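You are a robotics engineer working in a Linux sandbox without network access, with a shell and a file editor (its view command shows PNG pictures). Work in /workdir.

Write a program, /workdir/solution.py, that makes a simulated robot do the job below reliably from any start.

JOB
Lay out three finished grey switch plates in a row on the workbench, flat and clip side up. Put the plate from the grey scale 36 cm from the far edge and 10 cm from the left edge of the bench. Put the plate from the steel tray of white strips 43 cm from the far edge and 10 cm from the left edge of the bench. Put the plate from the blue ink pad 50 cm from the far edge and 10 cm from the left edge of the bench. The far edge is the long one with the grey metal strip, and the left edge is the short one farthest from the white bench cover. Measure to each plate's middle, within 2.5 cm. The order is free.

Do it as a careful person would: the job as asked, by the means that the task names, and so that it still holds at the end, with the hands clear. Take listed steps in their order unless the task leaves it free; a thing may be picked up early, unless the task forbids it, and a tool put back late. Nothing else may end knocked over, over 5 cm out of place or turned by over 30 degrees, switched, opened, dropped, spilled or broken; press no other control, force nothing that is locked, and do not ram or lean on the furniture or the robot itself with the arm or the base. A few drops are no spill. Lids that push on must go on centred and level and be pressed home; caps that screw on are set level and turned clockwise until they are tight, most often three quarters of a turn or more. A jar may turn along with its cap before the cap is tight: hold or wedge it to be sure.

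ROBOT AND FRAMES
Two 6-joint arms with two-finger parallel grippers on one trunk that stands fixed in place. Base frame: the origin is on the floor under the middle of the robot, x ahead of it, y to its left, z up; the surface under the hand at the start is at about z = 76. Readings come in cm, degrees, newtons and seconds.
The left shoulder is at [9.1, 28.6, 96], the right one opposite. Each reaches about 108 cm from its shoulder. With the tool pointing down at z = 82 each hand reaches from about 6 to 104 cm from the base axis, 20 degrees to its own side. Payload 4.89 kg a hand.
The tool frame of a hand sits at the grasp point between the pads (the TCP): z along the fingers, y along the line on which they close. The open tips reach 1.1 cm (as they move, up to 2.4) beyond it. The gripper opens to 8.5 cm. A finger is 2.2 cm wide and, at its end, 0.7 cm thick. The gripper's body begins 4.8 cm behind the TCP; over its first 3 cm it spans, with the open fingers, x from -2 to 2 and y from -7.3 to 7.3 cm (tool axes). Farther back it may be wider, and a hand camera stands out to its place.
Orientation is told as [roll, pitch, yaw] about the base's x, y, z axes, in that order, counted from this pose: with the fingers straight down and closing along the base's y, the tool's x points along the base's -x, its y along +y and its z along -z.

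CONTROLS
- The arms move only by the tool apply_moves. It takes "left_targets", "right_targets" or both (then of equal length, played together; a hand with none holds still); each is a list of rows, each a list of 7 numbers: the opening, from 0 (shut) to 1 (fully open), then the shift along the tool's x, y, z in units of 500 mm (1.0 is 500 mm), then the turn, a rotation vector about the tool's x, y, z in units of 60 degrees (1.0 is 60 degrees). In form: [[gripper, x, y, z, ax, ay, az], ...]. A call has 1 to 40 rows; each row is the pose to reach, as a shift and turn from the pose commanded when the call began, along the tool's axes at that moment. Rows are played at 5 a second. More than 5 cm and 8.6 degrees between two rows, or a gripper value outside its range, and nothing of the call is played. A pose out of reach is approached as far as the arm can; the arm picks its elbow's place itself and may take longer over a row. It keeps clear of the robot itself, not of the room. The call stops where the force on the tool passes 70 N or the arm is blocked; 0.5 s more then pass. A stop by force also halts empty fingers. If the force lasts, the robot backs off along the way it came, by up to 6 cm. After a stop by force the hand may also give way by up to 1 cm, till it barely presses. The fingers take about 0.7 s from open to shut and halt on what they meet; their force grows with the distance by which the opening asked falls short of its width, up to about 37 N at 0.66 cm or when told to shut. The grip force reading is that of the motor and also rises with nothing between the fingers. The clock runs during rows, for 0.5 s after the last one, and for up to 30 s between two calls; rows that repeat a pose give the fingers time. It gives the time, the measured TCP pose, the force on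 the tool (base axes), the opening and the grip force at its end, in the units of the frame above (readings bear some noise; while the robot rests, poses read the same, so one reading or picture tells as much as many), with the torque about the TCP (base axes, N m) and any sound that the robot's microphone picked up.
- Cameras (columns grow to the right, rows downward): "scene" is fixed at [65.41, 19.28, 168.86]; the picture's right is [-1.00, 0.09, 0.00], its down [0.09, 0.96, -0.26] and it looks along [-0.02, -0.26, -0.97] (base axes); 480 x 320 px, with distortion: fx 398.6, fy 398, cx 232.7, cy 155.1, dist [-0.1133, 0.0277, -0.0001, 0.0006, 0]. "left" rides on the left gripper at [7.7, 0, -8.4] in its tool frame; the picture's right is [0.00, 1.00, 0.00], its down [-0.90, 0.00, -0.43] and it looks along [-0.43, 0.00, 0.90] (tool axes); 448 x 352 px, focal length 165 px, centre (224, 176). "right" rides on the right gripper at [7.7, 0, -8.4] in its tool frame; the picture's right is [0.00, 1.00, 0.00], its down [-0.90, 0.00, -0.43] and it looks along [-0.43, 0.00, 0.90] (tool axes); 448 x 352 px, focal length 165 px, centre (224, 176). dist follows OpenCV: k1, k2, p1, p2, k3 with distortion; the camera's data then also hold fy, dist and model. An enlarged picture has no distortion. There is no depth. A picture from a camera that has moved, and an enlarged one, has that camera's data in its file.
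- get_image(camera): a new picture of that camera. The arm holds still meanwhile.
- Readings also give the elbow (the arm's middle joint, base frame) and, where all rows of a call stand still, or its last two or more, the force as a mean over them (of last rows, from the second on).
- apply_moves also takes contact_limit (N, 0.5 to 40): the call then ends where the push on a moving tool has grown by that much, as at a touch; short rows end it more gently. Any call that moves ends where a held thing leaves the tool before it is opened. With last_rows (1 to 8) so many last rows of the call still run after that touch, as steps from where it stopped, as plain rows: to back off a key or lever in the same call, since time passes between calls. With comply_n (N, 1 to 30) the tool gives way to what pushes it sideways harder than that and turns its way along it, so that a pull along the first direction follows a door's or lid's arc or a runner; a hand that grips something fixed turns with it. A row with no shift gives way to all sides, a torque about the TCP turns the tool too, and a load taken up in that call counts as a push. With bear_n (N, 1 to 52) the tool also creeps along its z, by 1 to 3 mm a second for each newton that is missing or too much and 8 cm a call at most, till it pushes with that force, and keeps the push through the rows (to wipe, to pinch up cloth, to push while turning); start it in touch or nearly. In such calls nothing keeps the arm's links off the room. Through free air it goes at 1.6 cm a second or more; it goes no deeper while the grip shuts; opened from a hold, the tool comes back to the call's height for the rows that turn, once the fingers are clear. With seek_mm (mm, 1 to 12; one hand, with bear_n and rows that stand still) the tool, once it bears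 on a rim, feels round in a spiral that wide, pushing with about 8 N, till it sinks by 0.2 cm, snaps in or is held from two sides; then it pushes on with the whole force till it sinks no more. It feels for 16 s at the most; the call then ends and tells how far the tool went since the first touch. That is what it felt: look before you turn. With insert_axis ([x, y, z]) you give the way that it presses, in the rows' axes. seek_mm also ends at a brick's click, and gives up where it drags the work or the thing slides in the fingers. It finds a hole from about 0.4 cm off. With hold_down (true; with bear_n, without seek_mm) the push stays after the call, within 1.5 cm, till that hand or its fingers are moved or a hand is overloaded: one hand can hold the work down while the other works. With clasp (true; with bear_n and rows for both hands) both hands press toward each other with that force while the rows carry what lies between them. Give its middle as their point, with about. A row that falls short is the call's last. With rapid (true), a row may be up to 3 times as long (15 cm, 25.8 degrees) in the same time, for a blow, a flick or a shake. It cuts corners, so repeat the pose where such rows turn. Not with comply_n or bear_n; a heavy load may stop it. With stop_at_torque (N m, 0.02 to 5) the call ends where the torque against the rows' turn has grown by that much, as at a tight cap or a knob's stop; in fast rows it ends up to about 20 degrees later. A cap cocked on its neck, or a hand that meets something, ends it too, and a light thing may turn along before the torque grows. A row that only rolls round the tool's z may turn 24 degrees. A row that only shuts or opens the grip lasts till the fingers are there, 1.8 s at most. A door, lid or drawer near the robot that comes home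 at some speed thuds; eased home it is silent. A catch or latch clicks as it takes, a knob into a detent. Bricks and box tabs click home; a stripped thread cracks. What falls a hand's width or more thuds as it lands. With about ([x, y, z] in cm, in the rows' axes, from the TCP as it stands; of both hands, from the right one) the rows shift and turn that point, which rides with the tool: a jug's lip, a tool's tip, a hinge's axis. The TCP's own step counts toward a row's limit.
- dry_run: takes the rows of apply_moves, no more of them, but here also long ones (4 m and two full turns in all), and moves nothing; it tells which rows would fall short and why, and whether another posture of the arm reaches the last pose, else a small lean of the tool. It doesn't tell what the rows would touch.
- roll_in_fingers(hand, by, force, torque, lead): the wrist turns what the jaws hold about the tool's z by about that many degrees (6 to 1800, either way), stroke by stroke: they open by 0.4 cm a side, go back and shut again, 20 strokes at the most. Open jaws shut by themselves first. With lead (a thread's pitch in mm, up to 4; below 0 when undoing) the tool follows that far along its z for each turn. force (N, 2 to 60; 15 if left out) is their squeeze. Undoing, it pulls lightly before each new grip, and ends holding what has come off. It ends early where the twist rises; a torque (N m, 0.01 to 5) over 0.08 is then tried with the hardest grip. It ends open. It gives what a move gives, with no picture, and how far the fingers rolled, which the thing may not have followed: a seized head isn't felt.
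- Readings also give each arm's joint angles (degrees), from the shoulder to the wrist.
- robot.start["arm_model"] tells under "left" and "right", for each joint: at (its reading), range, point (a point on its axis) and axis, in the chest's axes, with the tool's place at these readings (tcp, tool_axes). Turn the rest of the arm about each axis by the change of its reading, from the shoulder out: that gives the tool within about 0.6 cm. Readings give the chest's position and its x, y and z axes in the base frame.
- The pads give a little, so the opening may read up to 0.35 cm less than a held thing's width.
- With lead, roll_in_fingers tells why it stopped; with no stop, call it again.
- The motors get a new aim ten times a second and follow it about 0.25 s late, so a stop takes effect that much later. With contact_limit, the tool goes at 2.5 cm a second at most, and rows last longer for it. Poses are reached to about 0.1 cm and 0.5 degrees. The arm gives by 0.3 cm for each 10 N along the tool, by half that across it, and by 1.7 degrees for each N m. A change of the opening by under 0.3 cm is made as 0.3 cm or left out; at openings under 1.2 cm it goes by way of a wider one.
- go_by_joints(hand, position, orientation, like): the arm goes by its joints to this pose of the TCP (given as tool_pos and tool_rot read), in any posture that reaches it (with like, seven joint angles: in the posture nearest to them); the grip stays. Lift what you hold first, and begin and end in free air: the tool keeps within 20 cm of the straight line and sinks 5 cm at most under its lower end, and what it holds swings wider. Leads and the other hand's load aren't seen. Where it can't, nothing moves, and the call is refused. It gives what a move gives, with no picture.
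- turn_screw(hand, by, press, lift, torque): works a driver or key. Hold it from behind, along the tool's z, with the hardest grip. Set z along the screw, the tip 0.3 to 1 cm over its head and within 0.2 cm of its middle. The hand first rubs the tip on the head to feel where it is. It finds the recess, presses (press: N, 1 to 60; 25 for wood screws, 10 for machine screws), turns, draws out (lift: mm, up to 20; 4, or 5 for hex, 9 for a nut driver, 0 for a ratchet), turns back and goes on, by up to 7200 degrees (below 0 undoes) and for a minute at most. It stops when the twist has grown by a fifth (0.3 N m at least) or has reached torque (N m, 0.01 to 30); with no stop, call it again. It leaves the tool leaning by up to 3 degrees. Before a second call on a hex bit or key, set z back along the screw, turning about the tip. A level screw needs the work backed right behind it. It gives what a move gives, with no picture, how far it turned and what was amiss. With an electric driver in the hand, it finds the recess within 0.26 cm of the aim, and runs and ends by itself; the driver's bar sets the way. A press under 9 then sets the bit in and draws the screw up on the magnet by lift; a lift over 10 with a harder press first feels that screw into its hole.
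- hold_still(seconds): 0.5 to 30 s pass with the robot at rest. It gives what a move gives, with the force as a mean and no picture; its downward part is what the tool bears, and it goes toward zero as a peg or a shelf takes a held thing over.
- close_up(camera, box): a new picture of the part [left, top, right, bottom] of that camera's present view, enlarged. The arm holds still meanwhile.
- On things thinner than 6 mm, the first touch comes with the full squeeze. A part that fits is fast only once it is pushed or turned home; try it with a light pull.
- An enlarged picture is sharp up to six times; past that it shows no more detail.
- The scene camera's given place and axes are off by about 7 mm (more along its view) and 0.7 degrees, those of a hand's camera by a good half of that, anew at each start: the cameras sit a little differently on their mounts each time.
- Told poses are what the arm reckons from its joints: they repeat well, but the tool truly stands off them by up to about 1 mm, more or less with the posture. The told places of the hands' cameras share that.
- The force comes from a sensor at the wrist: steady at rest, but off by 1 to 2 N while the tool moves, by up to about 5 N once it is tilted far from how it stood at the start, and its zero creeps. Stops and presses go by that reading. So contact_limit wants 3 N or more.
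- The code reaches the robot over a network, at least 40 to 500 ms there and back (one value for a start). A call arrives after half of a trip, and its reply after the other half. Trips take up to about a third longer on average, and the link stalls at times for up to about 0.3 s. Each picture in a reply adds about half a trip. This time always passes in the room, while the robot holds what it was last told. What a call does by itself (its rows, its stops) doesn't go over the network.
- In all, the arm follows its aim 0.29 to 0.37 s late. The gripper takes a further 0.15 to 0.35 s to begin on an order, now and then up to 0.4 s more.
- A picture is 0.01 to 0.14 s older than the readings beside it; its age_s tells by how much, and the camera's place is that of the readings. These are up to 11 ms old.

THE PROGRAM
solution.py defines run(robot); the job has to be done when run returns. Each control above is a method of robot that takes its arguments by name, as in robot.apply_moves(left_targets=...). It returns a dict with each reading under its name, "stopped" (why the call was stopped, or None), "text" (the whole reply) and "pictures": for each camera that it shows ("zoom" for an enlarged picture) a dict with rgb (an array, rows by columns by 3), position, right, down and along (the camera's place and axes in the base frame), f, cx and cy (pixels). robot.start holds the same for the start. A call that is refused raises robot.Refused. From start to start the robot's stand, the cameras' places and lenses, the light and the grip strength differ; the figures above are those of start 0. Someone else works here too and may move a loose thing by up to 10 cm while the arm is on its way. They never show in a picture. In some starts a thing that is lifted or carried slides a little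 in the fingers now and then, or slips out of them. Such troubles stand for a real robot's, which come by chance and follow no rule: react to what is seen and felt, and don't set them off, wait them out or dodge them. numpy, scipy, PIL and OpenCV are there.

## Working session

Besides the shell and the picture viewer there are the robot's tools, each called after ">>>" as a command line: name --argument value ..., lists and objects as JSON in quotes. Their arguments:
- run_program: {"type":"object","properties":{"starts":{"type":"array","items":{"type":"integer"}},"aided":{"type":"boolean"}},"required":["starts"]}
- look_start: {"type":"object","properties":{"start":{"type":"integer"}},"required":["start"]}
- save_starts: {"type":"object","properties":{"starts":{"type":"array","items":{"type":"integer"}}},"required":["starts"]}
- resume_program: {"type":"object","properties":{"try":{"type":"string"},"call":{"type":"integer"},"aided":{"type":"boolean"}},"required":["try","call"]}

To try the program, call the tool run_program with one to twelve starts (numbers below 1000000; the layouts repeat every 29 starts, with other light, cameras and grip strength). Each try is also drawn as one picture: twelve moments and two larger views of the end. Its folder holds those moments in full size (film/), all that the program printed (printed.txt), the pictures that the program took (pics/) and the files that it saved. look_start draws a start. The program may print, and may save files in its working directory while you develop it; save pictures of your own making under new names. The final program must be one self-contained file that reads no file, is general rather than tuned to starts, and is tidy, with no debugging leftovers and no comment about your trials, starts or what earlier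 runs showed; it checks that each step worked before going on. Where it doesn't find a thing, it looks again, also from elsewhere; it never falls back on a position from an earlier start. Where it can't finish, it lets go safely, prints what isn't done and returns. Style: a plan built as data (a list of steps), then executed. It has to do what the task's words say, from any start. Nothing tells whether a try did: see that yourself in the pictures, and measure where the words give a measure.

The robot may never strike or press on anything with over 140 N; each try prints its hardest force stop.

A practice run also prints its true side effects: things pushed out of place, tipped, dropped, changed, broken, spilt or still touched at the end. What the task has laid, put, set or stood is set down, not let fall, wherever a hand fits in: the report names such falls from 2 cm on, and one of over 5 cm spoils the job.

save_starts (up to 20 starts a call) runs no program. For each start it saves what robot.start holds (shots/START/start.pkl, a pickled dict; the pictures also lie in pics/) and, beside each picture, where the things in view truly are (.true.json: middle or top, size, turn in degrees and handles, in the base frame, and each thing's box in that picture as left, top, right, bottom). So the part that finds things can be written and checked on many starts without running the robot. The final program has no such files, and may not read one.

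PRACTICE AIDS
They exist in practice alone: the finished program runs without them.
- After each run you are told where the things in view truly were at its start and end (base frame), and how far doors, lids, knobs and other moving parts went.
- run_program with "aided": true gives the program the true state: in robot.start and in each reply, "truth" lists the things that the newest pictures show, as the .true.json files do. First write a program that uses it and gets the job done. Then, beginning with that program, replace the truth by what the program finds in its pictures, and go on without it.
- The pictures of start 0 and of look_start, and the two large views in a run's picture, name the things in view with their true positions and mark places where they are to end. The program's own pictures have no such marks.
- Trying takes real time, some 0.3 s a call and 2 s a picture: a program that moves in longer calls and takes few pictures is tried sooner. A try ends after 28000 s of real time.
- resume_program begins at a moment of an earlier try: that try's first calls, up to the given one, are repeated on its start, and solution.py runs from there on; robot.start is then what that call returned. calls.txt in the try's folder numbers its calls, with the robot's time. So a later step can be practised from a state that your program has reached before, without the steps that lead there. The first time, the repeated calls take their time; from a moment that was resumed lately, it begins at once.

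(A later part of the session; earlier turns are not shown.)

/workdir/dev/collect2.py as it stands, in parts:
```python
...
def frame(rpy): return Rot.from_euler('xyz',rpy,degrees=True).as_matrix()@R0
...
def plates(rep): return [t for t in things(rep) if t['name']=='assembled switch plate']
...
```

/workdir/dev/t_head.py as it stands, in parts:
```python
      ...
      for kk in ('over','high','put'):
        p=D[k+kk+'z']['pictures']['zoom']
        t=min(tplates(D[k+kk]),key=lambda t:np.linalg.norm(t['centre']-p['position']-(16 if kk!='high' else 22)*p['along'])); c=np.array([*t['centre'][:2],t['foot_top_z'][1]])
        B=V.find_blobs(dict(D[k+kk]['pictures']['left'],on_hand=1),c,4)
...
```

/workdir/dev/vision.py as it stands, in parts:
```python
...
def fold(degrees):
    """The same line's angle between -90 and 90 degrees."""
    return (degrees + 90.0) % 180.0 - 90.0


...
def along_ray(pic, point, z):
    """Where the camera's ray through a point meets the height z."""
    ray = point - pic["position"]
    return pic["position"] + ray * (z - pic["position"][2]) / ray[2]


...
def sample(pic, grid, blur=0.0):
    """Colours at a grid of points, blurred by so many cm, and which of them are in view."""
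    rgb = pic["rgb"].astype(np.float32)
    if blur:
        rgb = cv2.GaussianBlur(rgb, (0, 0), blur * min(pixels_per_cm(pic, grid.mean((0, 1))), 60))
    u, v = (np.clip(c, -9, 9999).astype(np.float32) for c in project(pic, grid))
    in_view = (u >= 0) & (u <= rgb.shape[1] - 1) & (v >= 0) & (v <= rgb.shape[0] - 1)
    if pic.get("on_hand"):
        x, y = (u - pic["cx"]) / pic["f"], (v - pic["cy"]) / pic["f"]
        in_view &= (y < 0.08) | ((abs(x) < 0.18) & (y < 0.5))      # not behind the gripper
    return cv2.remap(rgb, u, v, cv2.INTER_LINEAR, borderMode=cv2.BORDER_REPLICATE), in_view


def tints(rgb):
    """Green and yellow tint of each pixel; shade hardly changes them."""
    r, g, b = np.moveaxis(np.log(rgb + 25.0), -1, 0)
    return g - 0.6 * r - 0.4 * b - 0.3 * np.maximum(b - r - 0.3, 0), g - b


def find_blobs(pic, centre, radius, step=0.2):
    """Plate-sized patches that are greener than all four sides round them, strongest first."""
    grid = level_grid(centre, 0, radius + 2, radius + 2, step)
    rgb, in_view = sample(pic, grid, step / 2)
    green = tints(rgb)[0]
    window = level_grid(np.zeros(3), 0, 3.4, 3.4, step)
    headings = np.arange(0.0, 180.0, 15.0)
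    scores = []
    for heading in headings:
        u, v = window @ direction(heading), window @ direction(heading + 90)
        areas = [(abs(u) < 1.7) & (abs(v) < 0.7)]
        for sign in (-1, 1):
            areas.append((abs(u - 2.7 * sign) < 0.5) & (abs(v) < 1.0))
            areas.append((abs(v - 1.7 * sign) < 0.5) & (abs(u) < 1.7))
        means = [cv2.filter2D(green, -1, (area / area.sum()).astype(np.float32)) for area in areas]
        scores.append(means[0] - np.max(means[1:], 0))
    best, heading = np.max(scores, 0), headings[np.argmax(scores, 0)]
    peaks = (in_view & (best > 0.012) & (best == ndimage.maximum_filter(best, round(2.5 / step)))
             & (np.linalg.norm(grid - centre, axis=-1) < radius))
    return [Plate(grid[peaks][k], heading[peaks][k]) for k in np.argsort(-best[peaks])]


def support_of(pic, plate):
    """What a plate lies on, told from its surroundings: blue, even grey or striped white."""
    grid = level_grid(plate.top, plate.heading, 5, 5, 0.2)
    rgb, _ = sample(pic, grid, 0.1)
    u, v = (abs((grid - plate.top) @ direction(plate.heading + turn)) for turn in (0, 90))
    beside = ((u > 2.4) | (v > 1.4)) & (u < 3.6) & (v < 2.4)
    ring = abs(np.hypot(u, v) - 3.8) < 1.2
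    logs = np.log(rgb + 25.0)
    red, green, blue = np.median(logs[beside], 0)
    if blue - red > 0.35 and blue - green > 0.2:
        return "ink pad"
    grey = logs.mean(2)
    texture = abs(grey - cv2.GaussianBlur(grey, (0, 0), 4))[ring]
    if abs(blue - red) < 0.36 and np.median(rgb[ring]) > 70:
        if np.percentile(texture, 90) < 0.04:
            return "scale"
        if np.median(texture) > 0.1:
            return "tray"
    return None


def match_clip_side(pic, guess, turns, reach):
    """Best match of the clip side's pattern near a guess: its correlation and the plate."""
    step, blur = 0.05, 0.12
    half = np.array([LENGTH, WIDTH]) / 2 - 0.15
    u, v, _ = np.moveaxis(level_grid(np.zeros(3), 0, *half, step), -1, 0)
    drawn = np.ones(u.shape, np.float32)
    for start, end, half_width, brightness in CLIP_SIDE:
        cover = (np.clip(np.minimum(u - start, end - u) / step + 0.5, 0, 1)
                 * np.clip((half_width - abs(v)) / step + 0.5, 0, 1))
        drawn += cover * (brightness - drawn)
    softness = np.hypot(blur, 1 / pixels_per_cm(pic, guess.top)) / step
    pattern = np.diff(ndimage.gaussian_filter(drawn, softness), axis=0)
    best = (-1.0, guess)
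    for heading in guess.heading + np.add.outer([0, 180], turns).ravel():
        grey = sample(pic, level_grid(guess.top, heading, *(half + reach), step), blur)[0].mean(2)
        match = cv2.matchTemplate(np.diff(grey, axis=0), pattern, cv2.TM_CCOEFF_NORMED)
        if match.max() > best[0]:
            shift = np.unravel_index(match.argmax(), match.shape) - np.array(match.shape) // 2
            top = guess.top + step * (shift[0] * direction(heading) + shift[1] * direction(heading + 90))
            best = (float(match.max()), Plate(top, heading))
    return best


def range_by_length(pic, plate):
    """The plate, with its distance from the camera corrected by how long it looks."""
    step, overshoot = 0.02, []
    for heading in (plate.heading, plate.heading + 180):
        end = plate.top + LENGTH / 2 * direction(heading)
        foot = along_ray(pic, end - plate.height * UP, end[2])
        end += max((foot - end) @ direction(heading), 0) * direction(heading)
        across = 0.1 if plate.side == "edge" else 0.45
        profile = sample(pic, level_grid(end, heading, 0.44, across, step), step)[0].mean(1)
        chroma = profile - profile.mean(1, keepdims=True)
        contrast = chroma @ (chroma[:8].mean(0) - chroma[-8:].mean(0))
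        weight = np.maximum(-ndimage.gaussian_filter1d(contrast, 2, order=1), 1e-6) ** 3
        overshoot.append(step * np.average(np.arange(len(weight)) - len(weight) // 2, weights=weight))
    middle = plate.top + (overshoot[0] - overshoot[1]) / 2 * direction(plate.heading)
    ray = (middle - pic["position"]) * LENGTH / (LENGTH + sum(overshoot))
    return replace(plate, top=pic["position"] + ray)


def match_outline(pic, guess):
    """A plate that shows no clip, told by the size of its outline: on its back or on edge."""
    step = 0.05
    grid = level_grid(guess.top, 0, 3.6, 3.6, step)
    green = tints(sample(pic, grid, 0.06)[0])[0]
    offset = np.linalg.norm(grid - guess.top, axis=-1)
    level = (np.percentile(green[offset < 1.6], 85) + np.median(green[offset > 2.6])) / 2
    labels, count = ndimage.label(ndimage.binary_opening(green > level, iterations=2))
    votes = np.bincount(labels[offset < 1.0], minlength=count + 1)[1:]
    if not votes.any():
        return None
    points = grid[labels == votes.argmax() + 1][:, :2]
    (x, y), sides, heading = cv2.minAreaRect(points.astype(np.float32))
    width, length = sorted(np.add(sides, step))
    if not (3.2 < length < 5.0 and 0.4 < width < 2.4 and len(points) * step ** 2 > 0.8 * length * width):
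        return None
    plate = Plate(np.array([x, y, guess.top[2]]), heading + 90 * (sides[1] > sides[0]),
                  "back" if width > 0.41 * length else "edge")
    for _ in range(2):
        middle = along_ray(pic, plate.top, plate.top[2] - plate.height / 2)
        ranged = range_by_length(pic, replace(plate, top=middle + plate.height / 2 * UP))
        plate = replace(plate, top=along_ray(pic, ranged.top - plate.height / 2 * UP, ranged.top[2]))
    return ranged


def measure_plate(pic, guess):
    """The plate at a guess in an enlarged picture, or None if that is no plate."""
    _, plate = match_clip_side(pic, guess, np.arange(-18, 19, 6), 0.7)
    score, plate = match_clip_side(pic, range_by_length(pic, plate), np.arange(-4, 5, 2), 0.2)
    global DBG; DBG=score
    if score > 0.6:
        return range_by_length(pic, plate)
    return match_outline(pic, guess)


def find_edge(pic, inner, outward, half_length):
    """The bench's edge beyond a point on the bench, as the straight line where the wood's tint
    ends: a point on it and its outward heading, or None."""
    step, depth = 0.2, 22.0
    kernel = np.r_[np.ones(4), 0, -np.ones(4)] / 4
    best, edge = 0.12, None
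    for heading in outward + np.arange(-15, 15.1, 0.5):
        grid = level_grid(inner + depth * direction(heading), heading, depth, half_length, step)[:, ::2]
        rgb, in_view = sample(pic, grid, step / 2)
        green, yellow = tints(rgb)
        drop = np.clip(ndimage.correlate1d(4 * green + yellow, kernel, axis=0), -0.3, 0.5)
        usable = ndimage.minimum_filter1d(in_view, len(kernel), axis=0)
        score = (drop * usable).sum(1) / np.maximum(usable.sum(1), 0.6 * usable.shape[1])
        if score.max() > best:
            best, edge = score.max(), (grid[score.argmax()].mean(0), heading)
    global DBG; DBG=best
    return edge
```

```bash
cd /workdir && cp solution.py dev/fliptest.py && cat > solution.py <<'E'
"""Lay the three switch plates in a row on the workbench, flat and clip side up.

The scene camera tells the plates apart by what they lie on. The left hand's camera, once it is
calibrated on a plate, measures the bench's edges and each plate. The left hand carries the plates
one by one, low over the bench, sets them down by feel and looks at the result.

Lengths are in cm and angles in degrees, in the robot's base frame unless noted.
"""
from dataclasses import dataclass, replace

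import cv2
import numpy as np
from scipy import ndimage
from scipy.spatial.transform import Rotation

# Where each plate is to lie: its distance from the bench's far edge and from its left edge.
PLACES = {"scale": (36, 10), "tray": (43, 10), "ink pad": (50, 10)}

UP = np.array([0.0, 0.0, 1.0])
BENCH_Z = 76.0
LENGTH, WIDTH, THICKNESS = 3.7, 1.7, 0.5
# A plate's clip side as nested rectangles: from, to (along the plate), half width, brightness.
CLIP_SIDE = [
    (-0.16, 1.76, 0.71, 0.85),
    (-0.11, 1.37, 0.49, 0.33),
    (-0.06, 0.32, 0.44, 0.78),
    (0.95, 1.33, 0.44, 0.72),
    (0.54, 0.73, 0.10, 1.00),
]
# How far a plate may be from a sighting by the hand's camera, and from a rough place.
FINE, ROUGH = 1.3, 4.0

# The area in front of the robot that is searched, and the spots of it that the hand looks at.
AREA_CENTRE, AREA_RADIUS = np.array([68.0, 0.0, BENCH_Z + 2]), 45
AREA_SPOTS = [(-23, 10), (0, 10), (23, 10), (23, -12), (0, -12), (-23, -12)]
PARKED = {"left": (55, 45, 105), "right": (45, -50, 105)}

# Where the looked-at point is in the tool's frame.
NEAR_VIEW, FAR_VIEW = np.array([0.0, 0.0, 6.0]), np.array([5.0, 0.0, 22.0])
# Leaning the fingers away from the robot lengthens its reach.
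LEANS = (0, -8, -16, -24, -32, -40)
# Yaw and lean of the views that calibrate the hand's camera.
CALIBRATION_VIEWS = ((0, 0), (-50, 0), (0, 25), (50, 0), (0, -20))
# Grips in the order tried: by the long sides instead of the ends, and shift along the pads.
GRIPS = ((False, 0.0), (True, 0.0), (False, 0.7), (False, -0.7))
# Leans at pick-up and at set-down that turn a plate on by one side.
ROLLS = {"back": (-30, 55), "edge": (-15, 35)}

FULL_GAP, SPARE_GAP, SQUEEZE = 8.5, 1.8, 0.9
CARRY_Z = BENCH_Z + 6.0
ATTEMPTS = 12


class Setback(Exception):
    """A step did not have the result that it should."""


@dataclass
class Plate:
    """Middle of a plate's upper face, heading of its length, the side that is up, and doubt."""
    top: np.ndarray
    heading: float = 90.0
    side: str = "clip"
    doubt: float = FINE

    @property
    def height(self):
        return WIDTH if self.side == "edge" else THICKNESS


# ---------------------------------------------------------------- geometry

def direction(degrees):
    return np.array([np.cos(np.radians(degrees)), np.sin(np.radians(degrees)), 0.0])


def fold(degrees):
    """The same line's angle between -90 and 90 degrees."""
    return (degrees + 90.0) % 180.0 - 90.0


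def apart(a, b):
    return float(np.hypot(a[0] - b[0], a[1] - b[1]))


def at_height(point, z):
    return np.array([point[0], point[1], z])


def attitude(yaw=0.0, lean=0.0, roll=0.0):
    """The tool's axes as columns; with no turn the fingers point down and close along y."""
    turn = Rotation.from_euler("xyz", [roll, lean, yaw], degrees=True)
    return turn.as_matrix() @ np.diag([-1.0, 1.0, -1.0])


def tip_length(gap):
    """How far the fingertips reach beyond the TCP."""
    return np.interp(gap, [1.7, 2.5, 3.6, 4.25, 5.1, 5.9, 6.85, 8.5],
                     [2.46, 2.44, 2.33, 2.26, 2.11, 1.96, 1.72, 1.1])


def tip_depth(axes, gap):
    """How far the lowest corner of the fingertips lies under the TCP."""
    return -axes[2, 2] * tip_length(gap) + 1.1 * abs(axes[2, 0])


def level_grid(centre, heading, half_along, half_across, step):
    along, across = (step * np.arange(-round(half / step), round(half / step) + 1)
                     for half in (half_along, half_across))
    return (centre + along[:, None, None] * direction(heading)
            + across[None, :, None] * direction(heading + 90))


# ---------------------------------------------------------------- pictures

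def project(pic, points):
    rel = np.asarray(points, float) - pic["position"]
    depth = np.maximum(rel @ pic["along"], 1e-3)
    x, y = rel @ pic["right"] / depth, rel @ pic["down"] / depth
    if pic.get("dist") is not None:
        k1, k2, p1, p2, k3 = pic["dist"]
        r = np.minimum(x * x + y * y, 1.5)
        gain = 1 + k1 * r + k2 * r ** 2 + k3 * r ** 3
        x, y = (x * gain + 2 * p1 * x * y + p2 * (r + 2 * x * x),
                y * gain + 2 * p2 * x * y + p1 * (r + 2 * y * y))
    return pic["cx"] + pic["f"] * x, pic["cy"] + pic.get("fy", pic["f"]) * y


def pixels_per_cm(pic, point):
    return pic["f"] / max((point - pic["position"]) @ pic["along"], 1.0)


def along_ray(pic, point, z):
    """Where the camera's ray through a point meets the height z."""
    ray = point - pic["position"]
    return pic["position"] + ray * (z - pic["position"][2]) / ray[2]


def box_round(pic, point):
    """The part of a picture to enlarge for a plate at a point."""
    size = np.array(pic["rgb"].shape[1::-1])
    half = size / 2 * np.clip(11 * pixels_per_cm(pic, point) / size[0], 1 / 6, 1)
    middle = np.clip(project(pic, point), half, size - half)
    return [round(edge) for edge in (*(middle - half), *(middle + half))]


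def sample(pic, grid, blur):
    """Colours at a grid of points, blurred by so many cm, and which of them are in view."""
    sigma = blur * min(pixels_per_cm(pic, grid.mean((0, 1))), 60)
    rgb = cv2.GaussianBlur(pic["rgb"].astype(np.float32), (0, 0), sigma)
    u, v = (np.clip(c, -9, 9999).astype(np.float32) for c in project(pic, grid))
    in_view = (u >= 0) & (u <= rgb.shape[1] - 1) & (v >= 0) & (v <= rgb.shape[0] - 1)
    if pic["camera"] != "scene":
        x, y = (u - pic["cx"]) / pic["f"], (v - pic["cy"]) / pic["f"]
        in_view &= (y < 0.08) | ((abs(x) < 0.18) & (y < 0.5))      # not behind the gripper
    return cv2.remap(rgb, u, v, cv2.INTER_LINEAR, borderMode=cv2.BORDER_REPLICATE), in_view


def tints(rgb):
    """Green and yellow tint of each pixel; shade hardly changes them."""
    r, g, b = np.moveaxis(np.log(rgb + 25.0), -1, 0)
    return g - 0.6 * r - 0.4 * b - 0.3 * np.maximum(b - r - 0.3, 0), g - b


def find_blobs(pic, centre, radius):
    """Plate-sized patches that are greener than all four sides round them, strongest first."""
    step = 0.2
    grid = level_grid(centre, 0, radius + 2, radius + 2, step)
    rgb, in_view = sample(pic, grid, step / 2)
    green = tints(rgb)[0]
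    window = level_grid(np.zeros(3), 0, 3.4, 3.4, step)
    headings = np.arange(0.0, 180.0, 15.0)
    scores = []
    for heading in headings:
        u, v = window @ direction(heading), window @ direction(heading + 90)
        areas = [(abs(u) < 1.7) & (abs(v) < 0.7)]
        for sign in (-1, 1):
            areas.append((abs(u - 2.7 * sign) < 0.5) & (abs(v) < 1.0))
            areas.append((abs(v - 1.7 * sign) < 0.5) & (abs(u) < 1.7))
        means = [cv2.filter2D(green, -1, (area / area.sum()).astype(np.float32)) for area in areas]
        scores.append(means[0] - np.max(means[1:], 0))
    best, heading = np.max(scores, 0), headings[np.argmax(scores, 0)]
    peaks = (in_view & (best > 0.012) & (best == ndimage.maximum_filter(best, round(2.5 / step)))
             & (np.linalg.norm(grid - centre, axis=-1) < radius))
    return [Plate(grid[peaks][k], heading[peaks][k]) for k in np.argsort(-best[peaks])]


def support_of(pic, plate):
    """What a plate lies on, told from its surroundings: blue, even grey or striped white."""
    grid = level_grid(plate.top, plate.heading, 5, 5, 0.2)
    rgb = sample(pic, grid, 0.1)[0]
    u, v = (abs((grid - plate.top) @ direction(plate.heading + turn)) for turn in (0, 90))
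    beside = ((u > 2.4) | (v > 1.4)) & (u < 3.6) & (v < 2.4)
    ring = abs(np.hypot(u, v) - 3.8) < 1.2
    logs = np.log(rgb + 25.0)
    red, green, blue = np.median(logs[beside], 0)
    if blue - red > 0.35 and blue - green > 0.2:
        return "ink pad"
    grey = logs.mean(2)
    texture = abs(grey - cv2.GaussianBlur(grey, (0, 0), 4))[ring]
    if abs(blue - red) < 0.36 and np.median(rgb[ring]) > 70:
        if np.percentile(texture, 90) < 0.04:
            return "scale"
        if np.median(texture) > 0.1:
            return "tray"
    return None


def match_clip_side(pic, guess, turns, reach):
    """Best match of the clip side's pattern near a guess: its correlation and the plate."""
    step, blur = 0.05, 0.12
    half = np.array([LENGTH, WIDTH]) / 2 - 0.15
    u, v, _ = np.moveaxis(level_grid(np.zeros(3), 0, *half, step), -1, 0)
    drawn = np.ones(u.shape, np.float32)
    for start, end, half_width, brightness in CLIP_SIDE:
        cover = (np.clip(np.minimum(u - start, end - u) / step + 0.5, 0, 1)
                 * np.clip((half_width - abs(v)) / step + 0.5, 0, 1))
        drawn += cover * (brightness - drawn)
    softness = np.hypot(blur, 1 / pixels_per_cm(pic, guess.top)) / step
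    pattern = np.diff(ndimage.gaussian_filter(drawn, softness), axis=0)
    best = (-1.0, guess)
    for heading in guess.heading + np.add.outer([0, 180], turns).ravel():
        grey = sample(pic, level_grid(guess.top, heading, *(half + reach), step), blur)[0].mean(2)
        match = cv2.matchTemplate(np.diff(grey, axis=0), pattern, cv2.TM_CCOEFF_NORMED)
        if match.max() > best[0]:
            peak = np.unravel_index(match.argmax(), match.shape)
            along, across = step * (peak - np.array(match.shape) // 2)
            top = guess.top + along * direction(heading) + across * direction(heading + 90)
            best = (float(match.max()), Plate(top, heading))
    return best


def square_up(pic, plate):
    """The plate, with the heading along which its long sides look sharpest."""
    def sharpness(heading):
        rgb = sample(pic, level_grid(plate.top, heading, 1.6, 1.1, 0.04), 0.04)[0]
        return (np.diff(rgb.mean(0), axis=0) ** 2).sum()
    return replace(plate, heading=max(plate.heading + np.arange(-8, 9), key=sharpness))


def range_by_length(pic, plate):
    """The plate, with its distance from the camera corrected by how long it looks."""
    step, overshoot = 0.02, []
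    for heading in (plate.heading, plate.heading + 180):
        end = plate.top + LENGTH / 2 * direction(heading)
        foot = along_ray(pic, end - plate.height * UP, end[2])
        end += max((foot - end) @ direction(heading), 0) * direction(heading)
        across = 0.1 if plate.side == "edge" else 0.45
        profile = sample(pic, level_grid(end, heading, 0.44, across, step), step)[0].mean(1)
        chroma = profile - profile.mean(1, keepdims=True)
        contrast = chroma @ (chroma[:8].mean(0) - chroma[-8:].mean(0))
        slope = np.maximum(-ndimage.gaussian_filter1d(contrast, 2, order=1), 1e-6)
        offsets = step * (np.arange(len(slope)) - len(slope) // 2)
        overshoot.append(np.average(offsets, weights=slope ** 3))
    middle = plate.top + (overshoot[0] - overshoot[1]) / 2 * direction(plate.heading)
    ray = (middle - pic["position"]) * LENGTH / (LENGTH + sum(overshoot))
    return replace(plate, top=pic["position"] + ray)


def match_outline(pic, guess):
    """A plate that shows no clip, told by the size of its outline: on its back or on edge."""
    step = 0.05
    grid = level_grid(guess.top, 0, 3.6, 3.6, step)
    green = tints(sample(pic, grid, 0.06)[0])[0]
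    offset = np.linalg.norm(grid - guess.top, axis=-1)
    level = (np.percentile(green[offset < 1.6], 85) + np.median(green[offset > 2.6])) / 2
    labels, count = ndimage.label(ndimage.binary_opening(green > level, iterations=2))
    votes = np.bincount(labels[offset < 1.0], minlength=count + 1)[1:]
    if not votes.any():
        return None
    points = grid[labels == votes.argmax() + 1][:, :2]
    middle, sides, heading = cv2.minAreaRect(points.astype(np.float32))
    width, length = sorted(np.add(sides, step))
    filled = len(points) * step ** 2 / (length * width)
    if not (3.2 < length < 5.0 and 0.4 < width < 2.4 and filled > 0.8):
        return None
    plate = Plate(at_height(middle, guess.top[2]), heading + 90 * (sides[1] > sides[0]),
                  "back" if width > 0.41 * length else "edge")
    half = plate.height / 2 * UP
    outline = plate.top
    for _ in range(2):
        centre = along_ray(pic, outline, plate.top[2] - half[2])
        plate = range_by_length(pic, replace(plate, top=centre + half))
        outline = plate.top - half
    return plate


def measure_plate(pic, guess):
    """The plate at a guess in an enlarged picture, or None if that is no plate."""
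    _, plate = match_clip_side(pic, guess, np.arange(-18, 19, 6), 0.7)
    score, plate = match_clip_side(pic, range_by_length(pic, plate), np.arange(-4, 5, 2), 0.2)
    if score > 0.56:
        return range_by_length(pic, square_up(pic, plate))
    return match_outline(pic, guess)


def find_edge(pic, inner, outward):
    """The bench's edge beyond a point on the bench, as the straight line where the wood's tint
    ends: a point on it and its outward heading, or None."""
    step, half_depth, half_length = 0.2, 22.0, 20.0
    kernel = np.r_[np.ones(4), 0, -np.ones(4)] / 4
    best, edge = 0.12, None
    for heading in outward + np.arange(-15, 15.1, 0.5):
        middle = inner + half_depth * direction(heading)
        grid = level_grid(middle, heading, half_depth, half_length, step)[:, ::2]
        rgb, in_view = sample(pic, grid, step / 2)
        green, yellow = tints(rgb)
        drop = np.clip(ndimage.correlate1d(4 * green + yellow, kernel, axis=0), -0.3, 0.5)
        usable = ndimage.minimum_filter1d(in_view, len(kernel), axis=0)
        score = (drop * usable).sum(1) / np.maximum(usable.sum(1), 0.6 * usable.shape[1])
        if score.max() > best:
            best, edge = score.max(), (grid[score.argmax()].mean(0), heading)
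    return edge


# ---------------------------------------------------------------- arms

class Hand:
    """One arm, moved in straight lines to poses in the base frame."""

    def __init__(self, robot, side):
        self.robot, self.side = robot, side
        self.reply = robot.start
        self.gap = FULL_GAP

    @property
    def position(self):
        return np.array(self.reply[f"{self.side}_tool_pos"], float)

    @property
    def axes(self):
        return attitude(*self.reply[f"{self.side}_tool_rot"][::-1])

    @property
    def opening(self):
        return self.reply[f"{self.side}_opening"]

    @property
    def holding(self):
        return self.opening > self.gap + 0.4

    def rows_to(self, position, axes, step):
        """Rows that lead to a pose and rest there, as the arguments of a call."""
        shift = self.axes.T @ (position - self.position)
        turn = Rotation.from_matrix(self.axes.T @ axes).as_rotvec(degrees=True)
        count = int(np.clip(max(np.linalg.norm(shift) / step, np.linalg.norm(turn) / 8), 0, 38)) + 1
        whole = np.r_[shift / 50, turn / 60]
        rows = [[self.gap / FULL_GAP, *(whole * min(k / count, 1)).tolist()]
                for k in range(1, count + 2)]
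        return {f"{self.side}_targets": rows}

    def reaches(self, position, axes):
        """Whether the arm gets to a pose, with a little reach to spare."""
        rows = self.rows_to(position + [1.0, 0, 0], axes, 20.0)
        return "fall short" not in self.robot.dry_run(**rows)["text"]

    def move(self, position, axes=None, step=4.0):
        rows = self.rows_to(position, self.axes if axes is None else axes, step)
        self.reply = self.robot.apply_moves(**rows)
        if self.reply["stopped"] or np.linalg.norm(self.position - position) > 1.5:
            raise Setback(self.reply["stopped"] or "the hand fell short")

    def set_gap(self, gap):
        self.gap = float(gap)
        row = [self.gap / FULL_GAP, 0, 0, 0, 0, 0, 0]
        self.reply = self.robot.apply_moves(**{f"{self.side}_targets": [row]})

    def park(self):
        self.move(np.array(PARKED[self.side], float), attitude())

    def view(self, point, stand_off, yaws=(0.0,)):
        """Bring a point before the camera, as upright as the reach allows; False if it can't."""
        point = at_height(point, max(point[2], BENCH_Z + THICKNESS))
        for axes in (attitude(yaw, lean) for yaw in yaws for lean in LEANS):
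            if self.reaches(point - axes @ stand_off, axes):
                self.move(point - axes @ stand_off, axes)
                return True
        return False

    def feel_down(self, surface):
        """Sink to a light touch and give the height of the fingertips there. A touch well above
        the expected surface counts only if it repeats."""
        depth = tip_depth(self.axes, self.opening)
        target, axes = at_height(self.position, surface + depth - 1.0), self.axes
        for _ in range(3):
            before = self.position[2]
            self.reply = self.robot.apply_moves(**self.rows_to(target, axes, 0.25), contact_limit=3)
            if self.position[2] - depth < surface + 0.4 or before - self.position[2] < 0.15:
                break
        return self.position[2] - depth

    def let_go(self):
        """Set down what is held, open, and rise clear of it."""
        if self.holding:
            self.feel_down(BENCH_Z)
        self.set_gap(min(self.opening + SPARE_GAP, LENGTH + SPARE_GAP))
        self.move(self.position + 4 * UP)
        self.gap = LENGTH + SPARE_GAP


# ---------------------------------------------------------------- the job

class Job:
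    """What is known about the bench and the plates, and the steps of the plan."""

    def __init__(self, robot):
        self.robot = robot
        self.hand, self.idle_hand = Hand(robot, "left"), Hand(robot, "right")
        self.camera_error = np.zeros(3)     # of the hand's camera, in the tool's frame
        self.plates = {}                    # each plate as last known
        self.goals = {}
        self.goal_heading = None

    # Looking

    def picture(self, camera="left", box=None):
        if box is None:
            pic = self.robot.get_image(camera=camera)["pictures"][camera]
        else:
            pic = self.robot.close_up(camera=camera, box=box)["pictures"]["zoom"]
        error = 0 if camera == "scene" else self.hand.axes @ self.camera_error
        return dict(pic, camera=camera, position=pic["position"] + error)

    def examine(self, pic, blob):
        """The plate that a close-up shows at a blob of a picture just taken, or None."""
        plate = measure_plate(self.picture(pic["camera"], box_round(pic, blob.top)), blob)
        if plate and pic["camera"] == "scene":
            return replace(plate, top=along_ray(pic, plate.top, blob.top[2]), doubt=ROUGH)
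        return plate if plate and -2 < plate.top[2] - BENCH_Z < 6 else None

    def sight(self, name, pic, centre, radius):
        """The plate in a round part of a picture that is none of the other plates, or None."""
        others = [plate for key, plate in self.plates.items() if key != name]
        without_clip = None
        for blob in find_blobs(pic, centre, radius)[:6]:
            plate = self.examine(pic, blob)
            if plate and all(apart(plate.top, other.top) > max(plate.doubt, other.doubt)
                             for other in others):
                if plate.side == "clip":
                    return plate
                without_clip = without_clip or plate
        return without_clip

    def overviews(self):
        """Pictures of the whole area: with the arms out of the way, then from the hand."""
        self.idle_hand.park()
        self.hand.park()
        yield self.picture("scene"), AREA_CENTRE, AREA_RADIUS
        for x, y in AREA_SPOTS:
            spot = AREA_CENTRE + [x, y, 0]
            if self.hand.view(spot, FAR_VIEW):
                yield self.picture(), spot, 18

    def guesses(self, name):
        """Where a plate may be, from looks ever farther from where it was last known."""
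        last = self.plates[name]
        if last.doubt <= FINE:
            yield last
        for x, y in ((0, 0), (-8, 0), (8, 0), (0, 10), (0, -10)):
            if self.hand.view(last.top + [x, y, 0], FAR_VIEW):
                yield self.sight(name, self.picture(), last.top, 15)
        for overview in self.overviews():
            yield self.sight(name, *overview)

    def locate(self, name):
        """Find a plate and measure it from close above, till a look confirms the one before."""
        if name not in self.plates:
            raise Setback("the plate was never seen")
        for guess in self.guesses(name):
            for _ in range(4):
                if not (guess and self.hand.view(guess.top, NEAR_VIEW, (fold(guess.heading - 90), 0))):
                    break
                plate = self.sight(name, self.picture(), guess.top, 5)
                if (plate and np.linalg.norm(plate.top - guess.top) < 0.8
                        and abs(fold(plate.heading - guess.heading)) < 8):
                    self.plates[name] = plate
                    return plate
                guess = plate
        raise Setback("the plate is nowhere to be seen")

    def name_plates(self, pic, centre, radius):
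        """Note the plates that a picture shows on their supports; True once all are known."""
        for blob in find_blobs(pic, centre, radius)[:30]:
            name = support_of(pic, blob)
            plate = name and name not in self.plates and self.examine(pic, blob)
            if plate and plate.side == "clip":
                self.plates[name] = replace(plate, doubt=ROUGH)
        return len(self.plates) == len(PLACES)

    def measure_edge(self, outward):
        """The bench's edge beyond the plates, once two views agree: a point and its heading."""
        tops, way = np.array([plate.top for plate in self.plates.values()]), direction(outward)
        inner = at_height(tops.mean(0) + way * np.max((tops - tops.mean(0)) @ way), BENCH_Z)
        earlier = []
        for beyond in (10, 5, 15, 0, 20, 30):
            edge = (self.hand.view(inner + beyond * way, FAR_VIEW)
                    and find_edge(self.picture(), inner, outward))
            if not edge:
                continue
            for point, heading in earlier:
                if abs((point - edge[0]) @ way) < 0.8 and abs(heading - edge[1]) < 2.5:
                    return (point + edge[0]) / 2, (heading + edge[1]) / 2
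            earlier.append(edge)
        raise Setback("an edge of the bench can't be made out")

    def in_place(self, name, plate, tolerance):
        return (plate is not None and plate.side == "clip"
                and apart(plate.top, self.goals[name]) < tolerance
                and plate.top[2] - THICKNESS - BENCH_Z < tolerance)

    # Handling

    def pick_up(self, plate, by_sides, shift, leans):
        """Grip a plate just over what it lies on and lift it. Gives the hand's yaw and lean and
        the plate's middle in the tool's frame."""
        hand, surface = self.hand, plate.top[2] - plate.height
        span = WIDTH if by_sides else LENGTH
        yaw = fold(plate.heading if by_sides else plate.heading - 90)
        for lean in leans:
            axes = attitude(yaw, lean)
            pads = np.array([shift - lean / 90, 0, tip_length(span)])
            above = at_height(plate.top - axes @ pads, plate.top[2] + 5)
            if hand.reaches(above, axes):
                break
        else:
            raise Setback("the plate is out of reach")
        hand.gap = span + SPARE_GAP
        hand.move(above, axes)
        if hand.feel_down(surface) > surface + 0.9:
            raise Setback("something is under the fingers")
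        lengthening = tip_depth(axes, span) - tip_depth(axes, hand.opening)
        hand.move(at_height(above, hand.position[2] + lengthening + 0.08), axes)
        hand.set_gap(span - SQUEEZE)
        if abs(hand.opening - span) > 0.45:
            raise Setback("the fingers missed the plate")
        middle = hand.axes.T @ (plate.top - plate.height / 2 * UP - hand.position) * [1, 0, 1]
        hand.move(at_height(above, max(CARRY_Z, hand.position[2] + 1.5)), axes, step=1.5)
        return yaw, lean, middle

    def carry(self, middle, target, axes):
        """Bring the held plate's middle over a target, at the height that it has."""
        if self.hand.holding:
            self.hand.move(at_height(target - axes @ middle, self.hand.position[2]), axes, step=2.5)
        if not self.hand.holding:
            raise Setback("the plate slipped")

    def turning_place(self, name):
        """The free goal nearest to the robot, where the hand can lean over the most."""
        others = [plate.top for key, plate in self.plates.items() if key != name]
        free = [goal for goal in self.goals.values() if all(apart(goal, top) > 5 for top in others)]
        return min(free, key=np.linalg.norm, default=self.goals[name])

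    def transfer(self, name, plate, failures):
        """Move a plate to its goal or, if its clip side is not up, turn it on by one side.
        After a failure the plate is gripped in another way. True if it was set down."""
        by_sides, shift = GRIPS[failures % len(GRIPS)]
        target, leans, roll = self.goals[name], LEANS, 0
        if plate.side != "clip":
            target = self.turning_place(name)
            if not failures:
                first, last = ROLLS[plate.side]
                leans, roll = (first,), last - first
        try:
            yaw, lean, middle = self.pick_up(plate, by_sides and plate.side != "edge", shift, leans)
            yaw += fold(self.goal_heading - plate.heading)
            self.carry(middle, target, attitude(yaw, lean + roll))
            self.plates[name] = Plate(target + THICKNESS * UP, self.goal_heading)
        except Setback as setback:
            print(f"Trying again with the plate from the {name}: {setback}")
            self.plates[name] = Plate(at_height(self.hand.position, BENCH_Z + 1.3), doubt=ROUGH)
        self.hand.let_go()
        return self.plates[name].doubt <= FINE

    # Steps of the plan

    def identify_plates(self):
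        if not (self.name_plates(self.picture("scene"), AREA_CENTRE, AREA_RADIUS)
                or any(self.name_plates(*overview) for overview in self.overviews())
                or self.plates):
            raise Setback("no plate is to be seen")
        self.idle_hand.park()
        self.hand.gap = LENGTH + SPARE_GAP

    def calibrate_camera(self):
        """Solve for the camera's offset on its mount from views all round one plate."""
        central_first = sorted(self.plates, key=lambda key: apart(self.plates[key].top, AREA_CENTRE))
        for name in 2 * central_first:
            plate, equations, sightings = self.locate(name), [], []
            for yaw, lean in CALIBRATION_VIEWS:
                axes = attitude(fold(plate.heading - 90) + yaw, lean)
                if not self.hand.reaches(plate.top - axes @ NEAR_VIEW, axes):
                    continue
                self.hand.move(plate.top - axes @ NEAR_VIEW, axes)
                pic = self.picture()
                seen = self.sight(name, pic, plate.top, 4)
                if seen:
                    equations.append(np.hstack([np.eye(3), -self.hand.axes]))
                    sightings.append(along_ray(pic, seen.top, plate.top[2]) if yaw else seen.top)
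            if len(sightings) >= len(CALIBRATION_VIEWS) - 1:
                equations, sightings = np.vstack(equations), np.hstack(sightings)
                solved = np.linalg.lstsq(equations, sightings, rcond=None)[0]
                if abs(equations @ solved - sightings).max() < 0.3:
                    self.plates[name], self.camera_error = replace(plate, top=solved[:3]), solved[3:]
                    return
        raise Setback("the views of a plate don't agree")

    def mark_out_row(self):
        for _ in range(2):
            (on_left, left_heading), (on_far, far_heading) = map(self.measure_edge, (90, 0))
            if abs(left_heading - far_heading - 90) < 4:
                break
        else:
            raise Setback("the bench's edges don't look square")
        self.goal_heading = (left_heading + far_heading + 90) / 2
        far, left = direction(self.goal_heading - 90), direction(self.goal_heading)
        for name, (from_far, from_left) in PLACES.items():
            self.goals[name] = ((on_far @ far - from_far) * far
                                + (on_left @ left - from_left) * left + BENCH_Z * UP)

    def lay(self, name):
        failures = 0
        for _ in range(ATTEMPTS):
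            plate = self.locate(name)
            if self.in_place(name, plate, 1.0):
                return
            failures = 0 if self.transfer(name, plate, failures) else failures + 1
        raise Setback("it would not come to lie in its place")

    def check_row(self):
        """Look at the row from well above, and lay again what is not in its place."""
        for rounds_left in (2, 1, 0):
            self.hand.view(np.mean(list(self.goals.values()), 0), FAR_VIEW)
            pic = self.picture()
            amiss = [name for name, goal in self.goals.items() if not self.in_place(
                name, self.sight(name, pic, goal + THICKNESS * UP, 3), 1.6)]
            if not amiss:
                return
            for name in amiss if rounds_left else []:
                self.lay(name)
        raise Setback("not in its place: the plate from the " + " and the ".join(amiss))


# Each step: what it does, the method with its arguments, and whether the rest depends on it.
PLAN = [
    ("find the plates", Job.identify_plates, (), True),
    ("calibrate the hand's camera", Job.calibrate_camera, (), False),
    ("measure out the row", Job.mark_out_row, (), True),
    *((f"lay the plate from the {name}", Job.lay, (name,), False) for name in PLACES),
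    ("check the row", Job.check_row, (), False),
]


def run(robot):
    job = Job(robot)
    for number, (what, action, arguments, vital) in enumerate(PLAN):
        try:
            action(job, *arguments)
        except (Setback, robot.Refused) as trouble:
            print(f"Not done: {what} ({trouble})")
            try:
                job.hand.let_go()
            except (Setback, robot.Refused) as further:
                print(f"The hand could not draw back ({further})")
            if vital:
                print("Not done either: " + ", ".join(step[0] for step in PLAN[number + 1:]))
                return
E
cat > dev/mk.py <<'E'
"""Build a development variant: clean source + a tail that logs."""
import sys
src=open('/workdir/dev/clean.py').read()
tail=''.join(open(f'/workdir/dev/{n}.py').read() for n in sys.argv[1:])
open('/workdir/solution.py','w').write(src+tail)
E
cp solution.py dev/clean.py
cat > dev/trace.py <<'E'


import pickle as _pk
_N=[]
def _f(x):
    if isinstance(x,Plate): return f"P({np.round(x.top,2).tolist()},{x.heading:.0f},{x.side})"
    if isinstance(x,np.ndarray): return str(np.round(x,2).tolist()) if x.ndim==1 else 'M'
    if isinstance(x,dict): return x.get('camera','{}')
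    if isinstance(x,(tuple,list)): return '('+','.join(map(_f,x))+')'
    if isinstance(x,float): return f'{x:.2f}'
    return str(x)
def _wrap(cls,n):
    fn=getattr(cls,n)
    def w(self,*a,**k):
        try: r=fn(self,*a,**k)
        except Exception as e:
            _N.append(f"{n}{_f(a)} !! {e}"); raise
        h=self if isinstance(self,Hand) else self.hand
        _N.append(f"{h.reply['time_s']} {n}{_f(a)} -> {_f(r)} @{_f(h.position)} {h.reply[h.side+'_tool_rot']} o={h.opening} F={h.reply[h.side+'_ft_force']} {(h.reply['stopped'] or '')[:50]}"); return r
    setattr(cls,n,w)
for _n in ('move','set_gap','feel_down'): _wrap(Hand,_n)
for _n in ('examine','locate','measure_edge','pick_up','transfer'): _wrap(Job,_n)
_init=Job.__init__; _J=[]
def _i(self,robot): _init(self,robot); _J.append(self)
Job.__init__=_i
_run=run
def run(robot):
    try: _run(robot)
    finally:
        j=_J[0]; print('cal',_f(j.camera_error),'goals',_f(list(j.goals.values())),j.goal_heading)
        open('notes.txt','w').write('\n'.join(_N))
E
python3 dev/mk.py trace && python3 -c "import solution" && awk 'length>100' dev/clean.py | wc -l; wc -l dev/clean.py
```

```text
3
666 dev/clean.py
```

>>> run_program --starts '[0,2]'

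```text
start 0: the program ran to its end; ended at 126 s after 122 calls; force stops 0; side effects: none; picture: runs/008_start0/film.png
truly, at the start (base frame, cm): assembled switch plate middle [91.2, 10.0, 78.0], turned 90.0 degrees; workbench top [80.0, -73.0, 76.0], turned 90.0 degrees; assembled switch plate middle [69.6, -3.0, 77.6], turned 90.0 degrees; assembled switch plate middle [41.0, 5.0, 77.8], turned 90.0 degrees; white plastic strip middle [48.8, 2.8, 77.0], turned 180.0 degrees; ink pad middle [66.0, -3.0, 76.8], turned 90.0 degrees; white plastic strip middle [46.4, 2.5, 77.0], turned 180.0 degrees; fitted contact clip middle [69.6, -2.4, 77.7], turned 90.0 degrees; white plastic strip middle [44.0, 2.8, 77.0], turned 180.0 degrees; white plastic strip middle [41.6, 2.5, 77.0], turned 180.0 degrees; white plastic strip middle [39.2, 2.8, 77.0], turned 180.0 degrees; fitted contact clip middle [41.0, 5.6, 77.9], turned 90.0 degrees; steel tray middle [41.0, 5.0, 77.2], turned 180.0 degrees; white plastic strip middle [36.8, 2.5, 77.0], turned 180.0 degrees; white plastic strip middle [34.4, 2.8, 77.0], turned 180.0 degrees; metal scoop middle [40.0, -45.0, 78.1], turned 90.0 degrees
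truly, at the end (base frame, cm): assembled switch plate middle [73.7, 14.9, 76.2], turned 91.0 degrees; assembled switch plate middle [59.7, 14.7, 76.2], turned 91.0 degrees; assembled switch plate middle [66.8, 14.8, 76.2], turned 90.0 degrees; fitted contact clip middle [73.7, 15.5, 76.3], turned 91.0 degrees; fitted contact clip middle [66.8, 15.4, 76.3], turned 90.0 degrees; fitted contact clip middle [59.7, 15.3, 76.3], turned 91.0 degrees; metal scoop middle [40.0, -45.0, 78.1], turned 90.0 degrees; ink pad middle [66.0, -3.0, 76.8], turned 90.0 degrees; hand brush middle [37.5, -70.4, 79.9], turned 90.0 degrees; digital scale middle [93.0, 10.0, 76.9], turned 90.0 degrees; white plastic strip middle [48.8, 2.8, 77.0], turned -180.0 degrees; white plastic strip middle [46.4, 2.5, 77.0], turned -180.0 degrees; digital scale tare button middle [101.6, 15.5, 77.9], slid to -0.0 (shut 0.0, open 0.2); white plastic strip middle [44.0, 2.8, 77.0], turned -180.0 degrees; steel clip dish middle [63.0, -67.5, 76.5], turned 94.0 degrees; white plastic strip middle [41.6, 2.5, 77.0], turned -180.0 degrees
truly, parts that move: digital scale tare button slides from 0 (shut) to 2 (open) mm: -0 at the start, -0 to -0 on the way, -0 at the end
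cal [0.04, 0.13, -0.73] goals ([73.8, 14.89, 76.0],[66.8, 14.83, 76.0],[59.8, 14.77, 76.0]) 90.5

start 2: the program ran to its end; ended at 105 s after 121 calls; force stops 0; side effects: none; picture: runs/008_start2/film.png
truly, at the start (base frame, cm): assembled switch plate middle [91.2, 5.0, 78.0], turned 90.0 degrees; workbench top [80.0, -78.0, 76.0], turned 90.0 degrees; assembled switch plate middle [69.6, -8.0, 77.6], turned 90.0 degrees; assembled switch plate middle [41.0, 0.0, 77.8], turned 90.0 degrees; white plastic strip middle [48.8, -2.2, 77.0], turned 180.0 degrees; white plastic strip middle [46.4, -2.5, 77.0], turned 180.0 degrees; white plastic strip middle [44.0, -2.2, 77.0], turned 180.0 degrees; fitted contact clip middle [69.6, -7.4, 77.7], turned 90.0 degrees; ink pad middle [66.0, -8.0, 76.8], turned 90.0 degrees; white plastic strip middle [41.6, -2.5, 77.0], turned 180.0 degrees; fitted contact clip middle [41.0, 0.6, 77.9], turned 90.0 degrees; white plastic strip middle [39.2, -2.2, 77.0], turned 180.0 degrees; steel tray middle [41.0, 0.0, 77.2], turned 180.0 degrees; white plastic strip middle [36.8, -2.5, 77.0], turned 180.0 degrees; white plastic strip middle [34.4, -2.2, 77.0], turned 180.0 degrees; digital scale middle [93.0, 5.0, 76.9], turned 90.0 degrees
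truly, at the end (base frame, cm): assembled switch plate middle [73.8, 9.8, 76.2], turned 89.0 degrees; workbench top [80.0, -78.0, 76.0], turned 90.0 degrees; assembled switch plate middle [59.9, 9.8, 76.2], turned 90.0 degrees; assembled switch plate middle [66.8, 9.8, 76.2], turned 90.0 degrees; fitted contact clip middle [73.8, 10.4, 76.3], turned 89.0 degrees; fitted contact clip middle [66.8, 10.5, 76.3], turned 90.0 degrees; fitted contact clip middle [59.9, 10.5, 76.3], turned 90.0 degrees; metal scoop middle [40.0, -50.0, 78.1], turned 90.0 degrees; ink pad middle [66.0, -8.0, 76.8], turned 90.0 degrees; digital scale middle [93.0, 5.0, 76.9], turned 90.0 degrees; hand brush middle [37.5, -75.4, 79.9], turned 90.0 degrees; white plastic strip middle [48.8, -2.2, 77.0], turned 180.0 degrees; white plastic strip middle [46.4, -2.5, 77.0], turned 180.0 degrees; digital scale tare button middle [101.6, 10.5, 77.9], slid to -0.0 (shut 0.0, open 0.2); white plastic strip middle [44.0, -2.2, 77.0], turned 180.0 degrees; white plastic strip middle [41.6, -2.5, 77.0], turned -180.0 degrees
truly, parts that move: digital scale tare button slides from 0 (shut) to 2 (open) mm: -0 at the start, -0 to -0 on the way, -0 at the end
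cal [0.45, 0.1, -0.88] goals ([73.86, 9.89, 76.0],[66.86, 9.89, 76.0],[59.86, 9.89, 76.0]) 90.0
```

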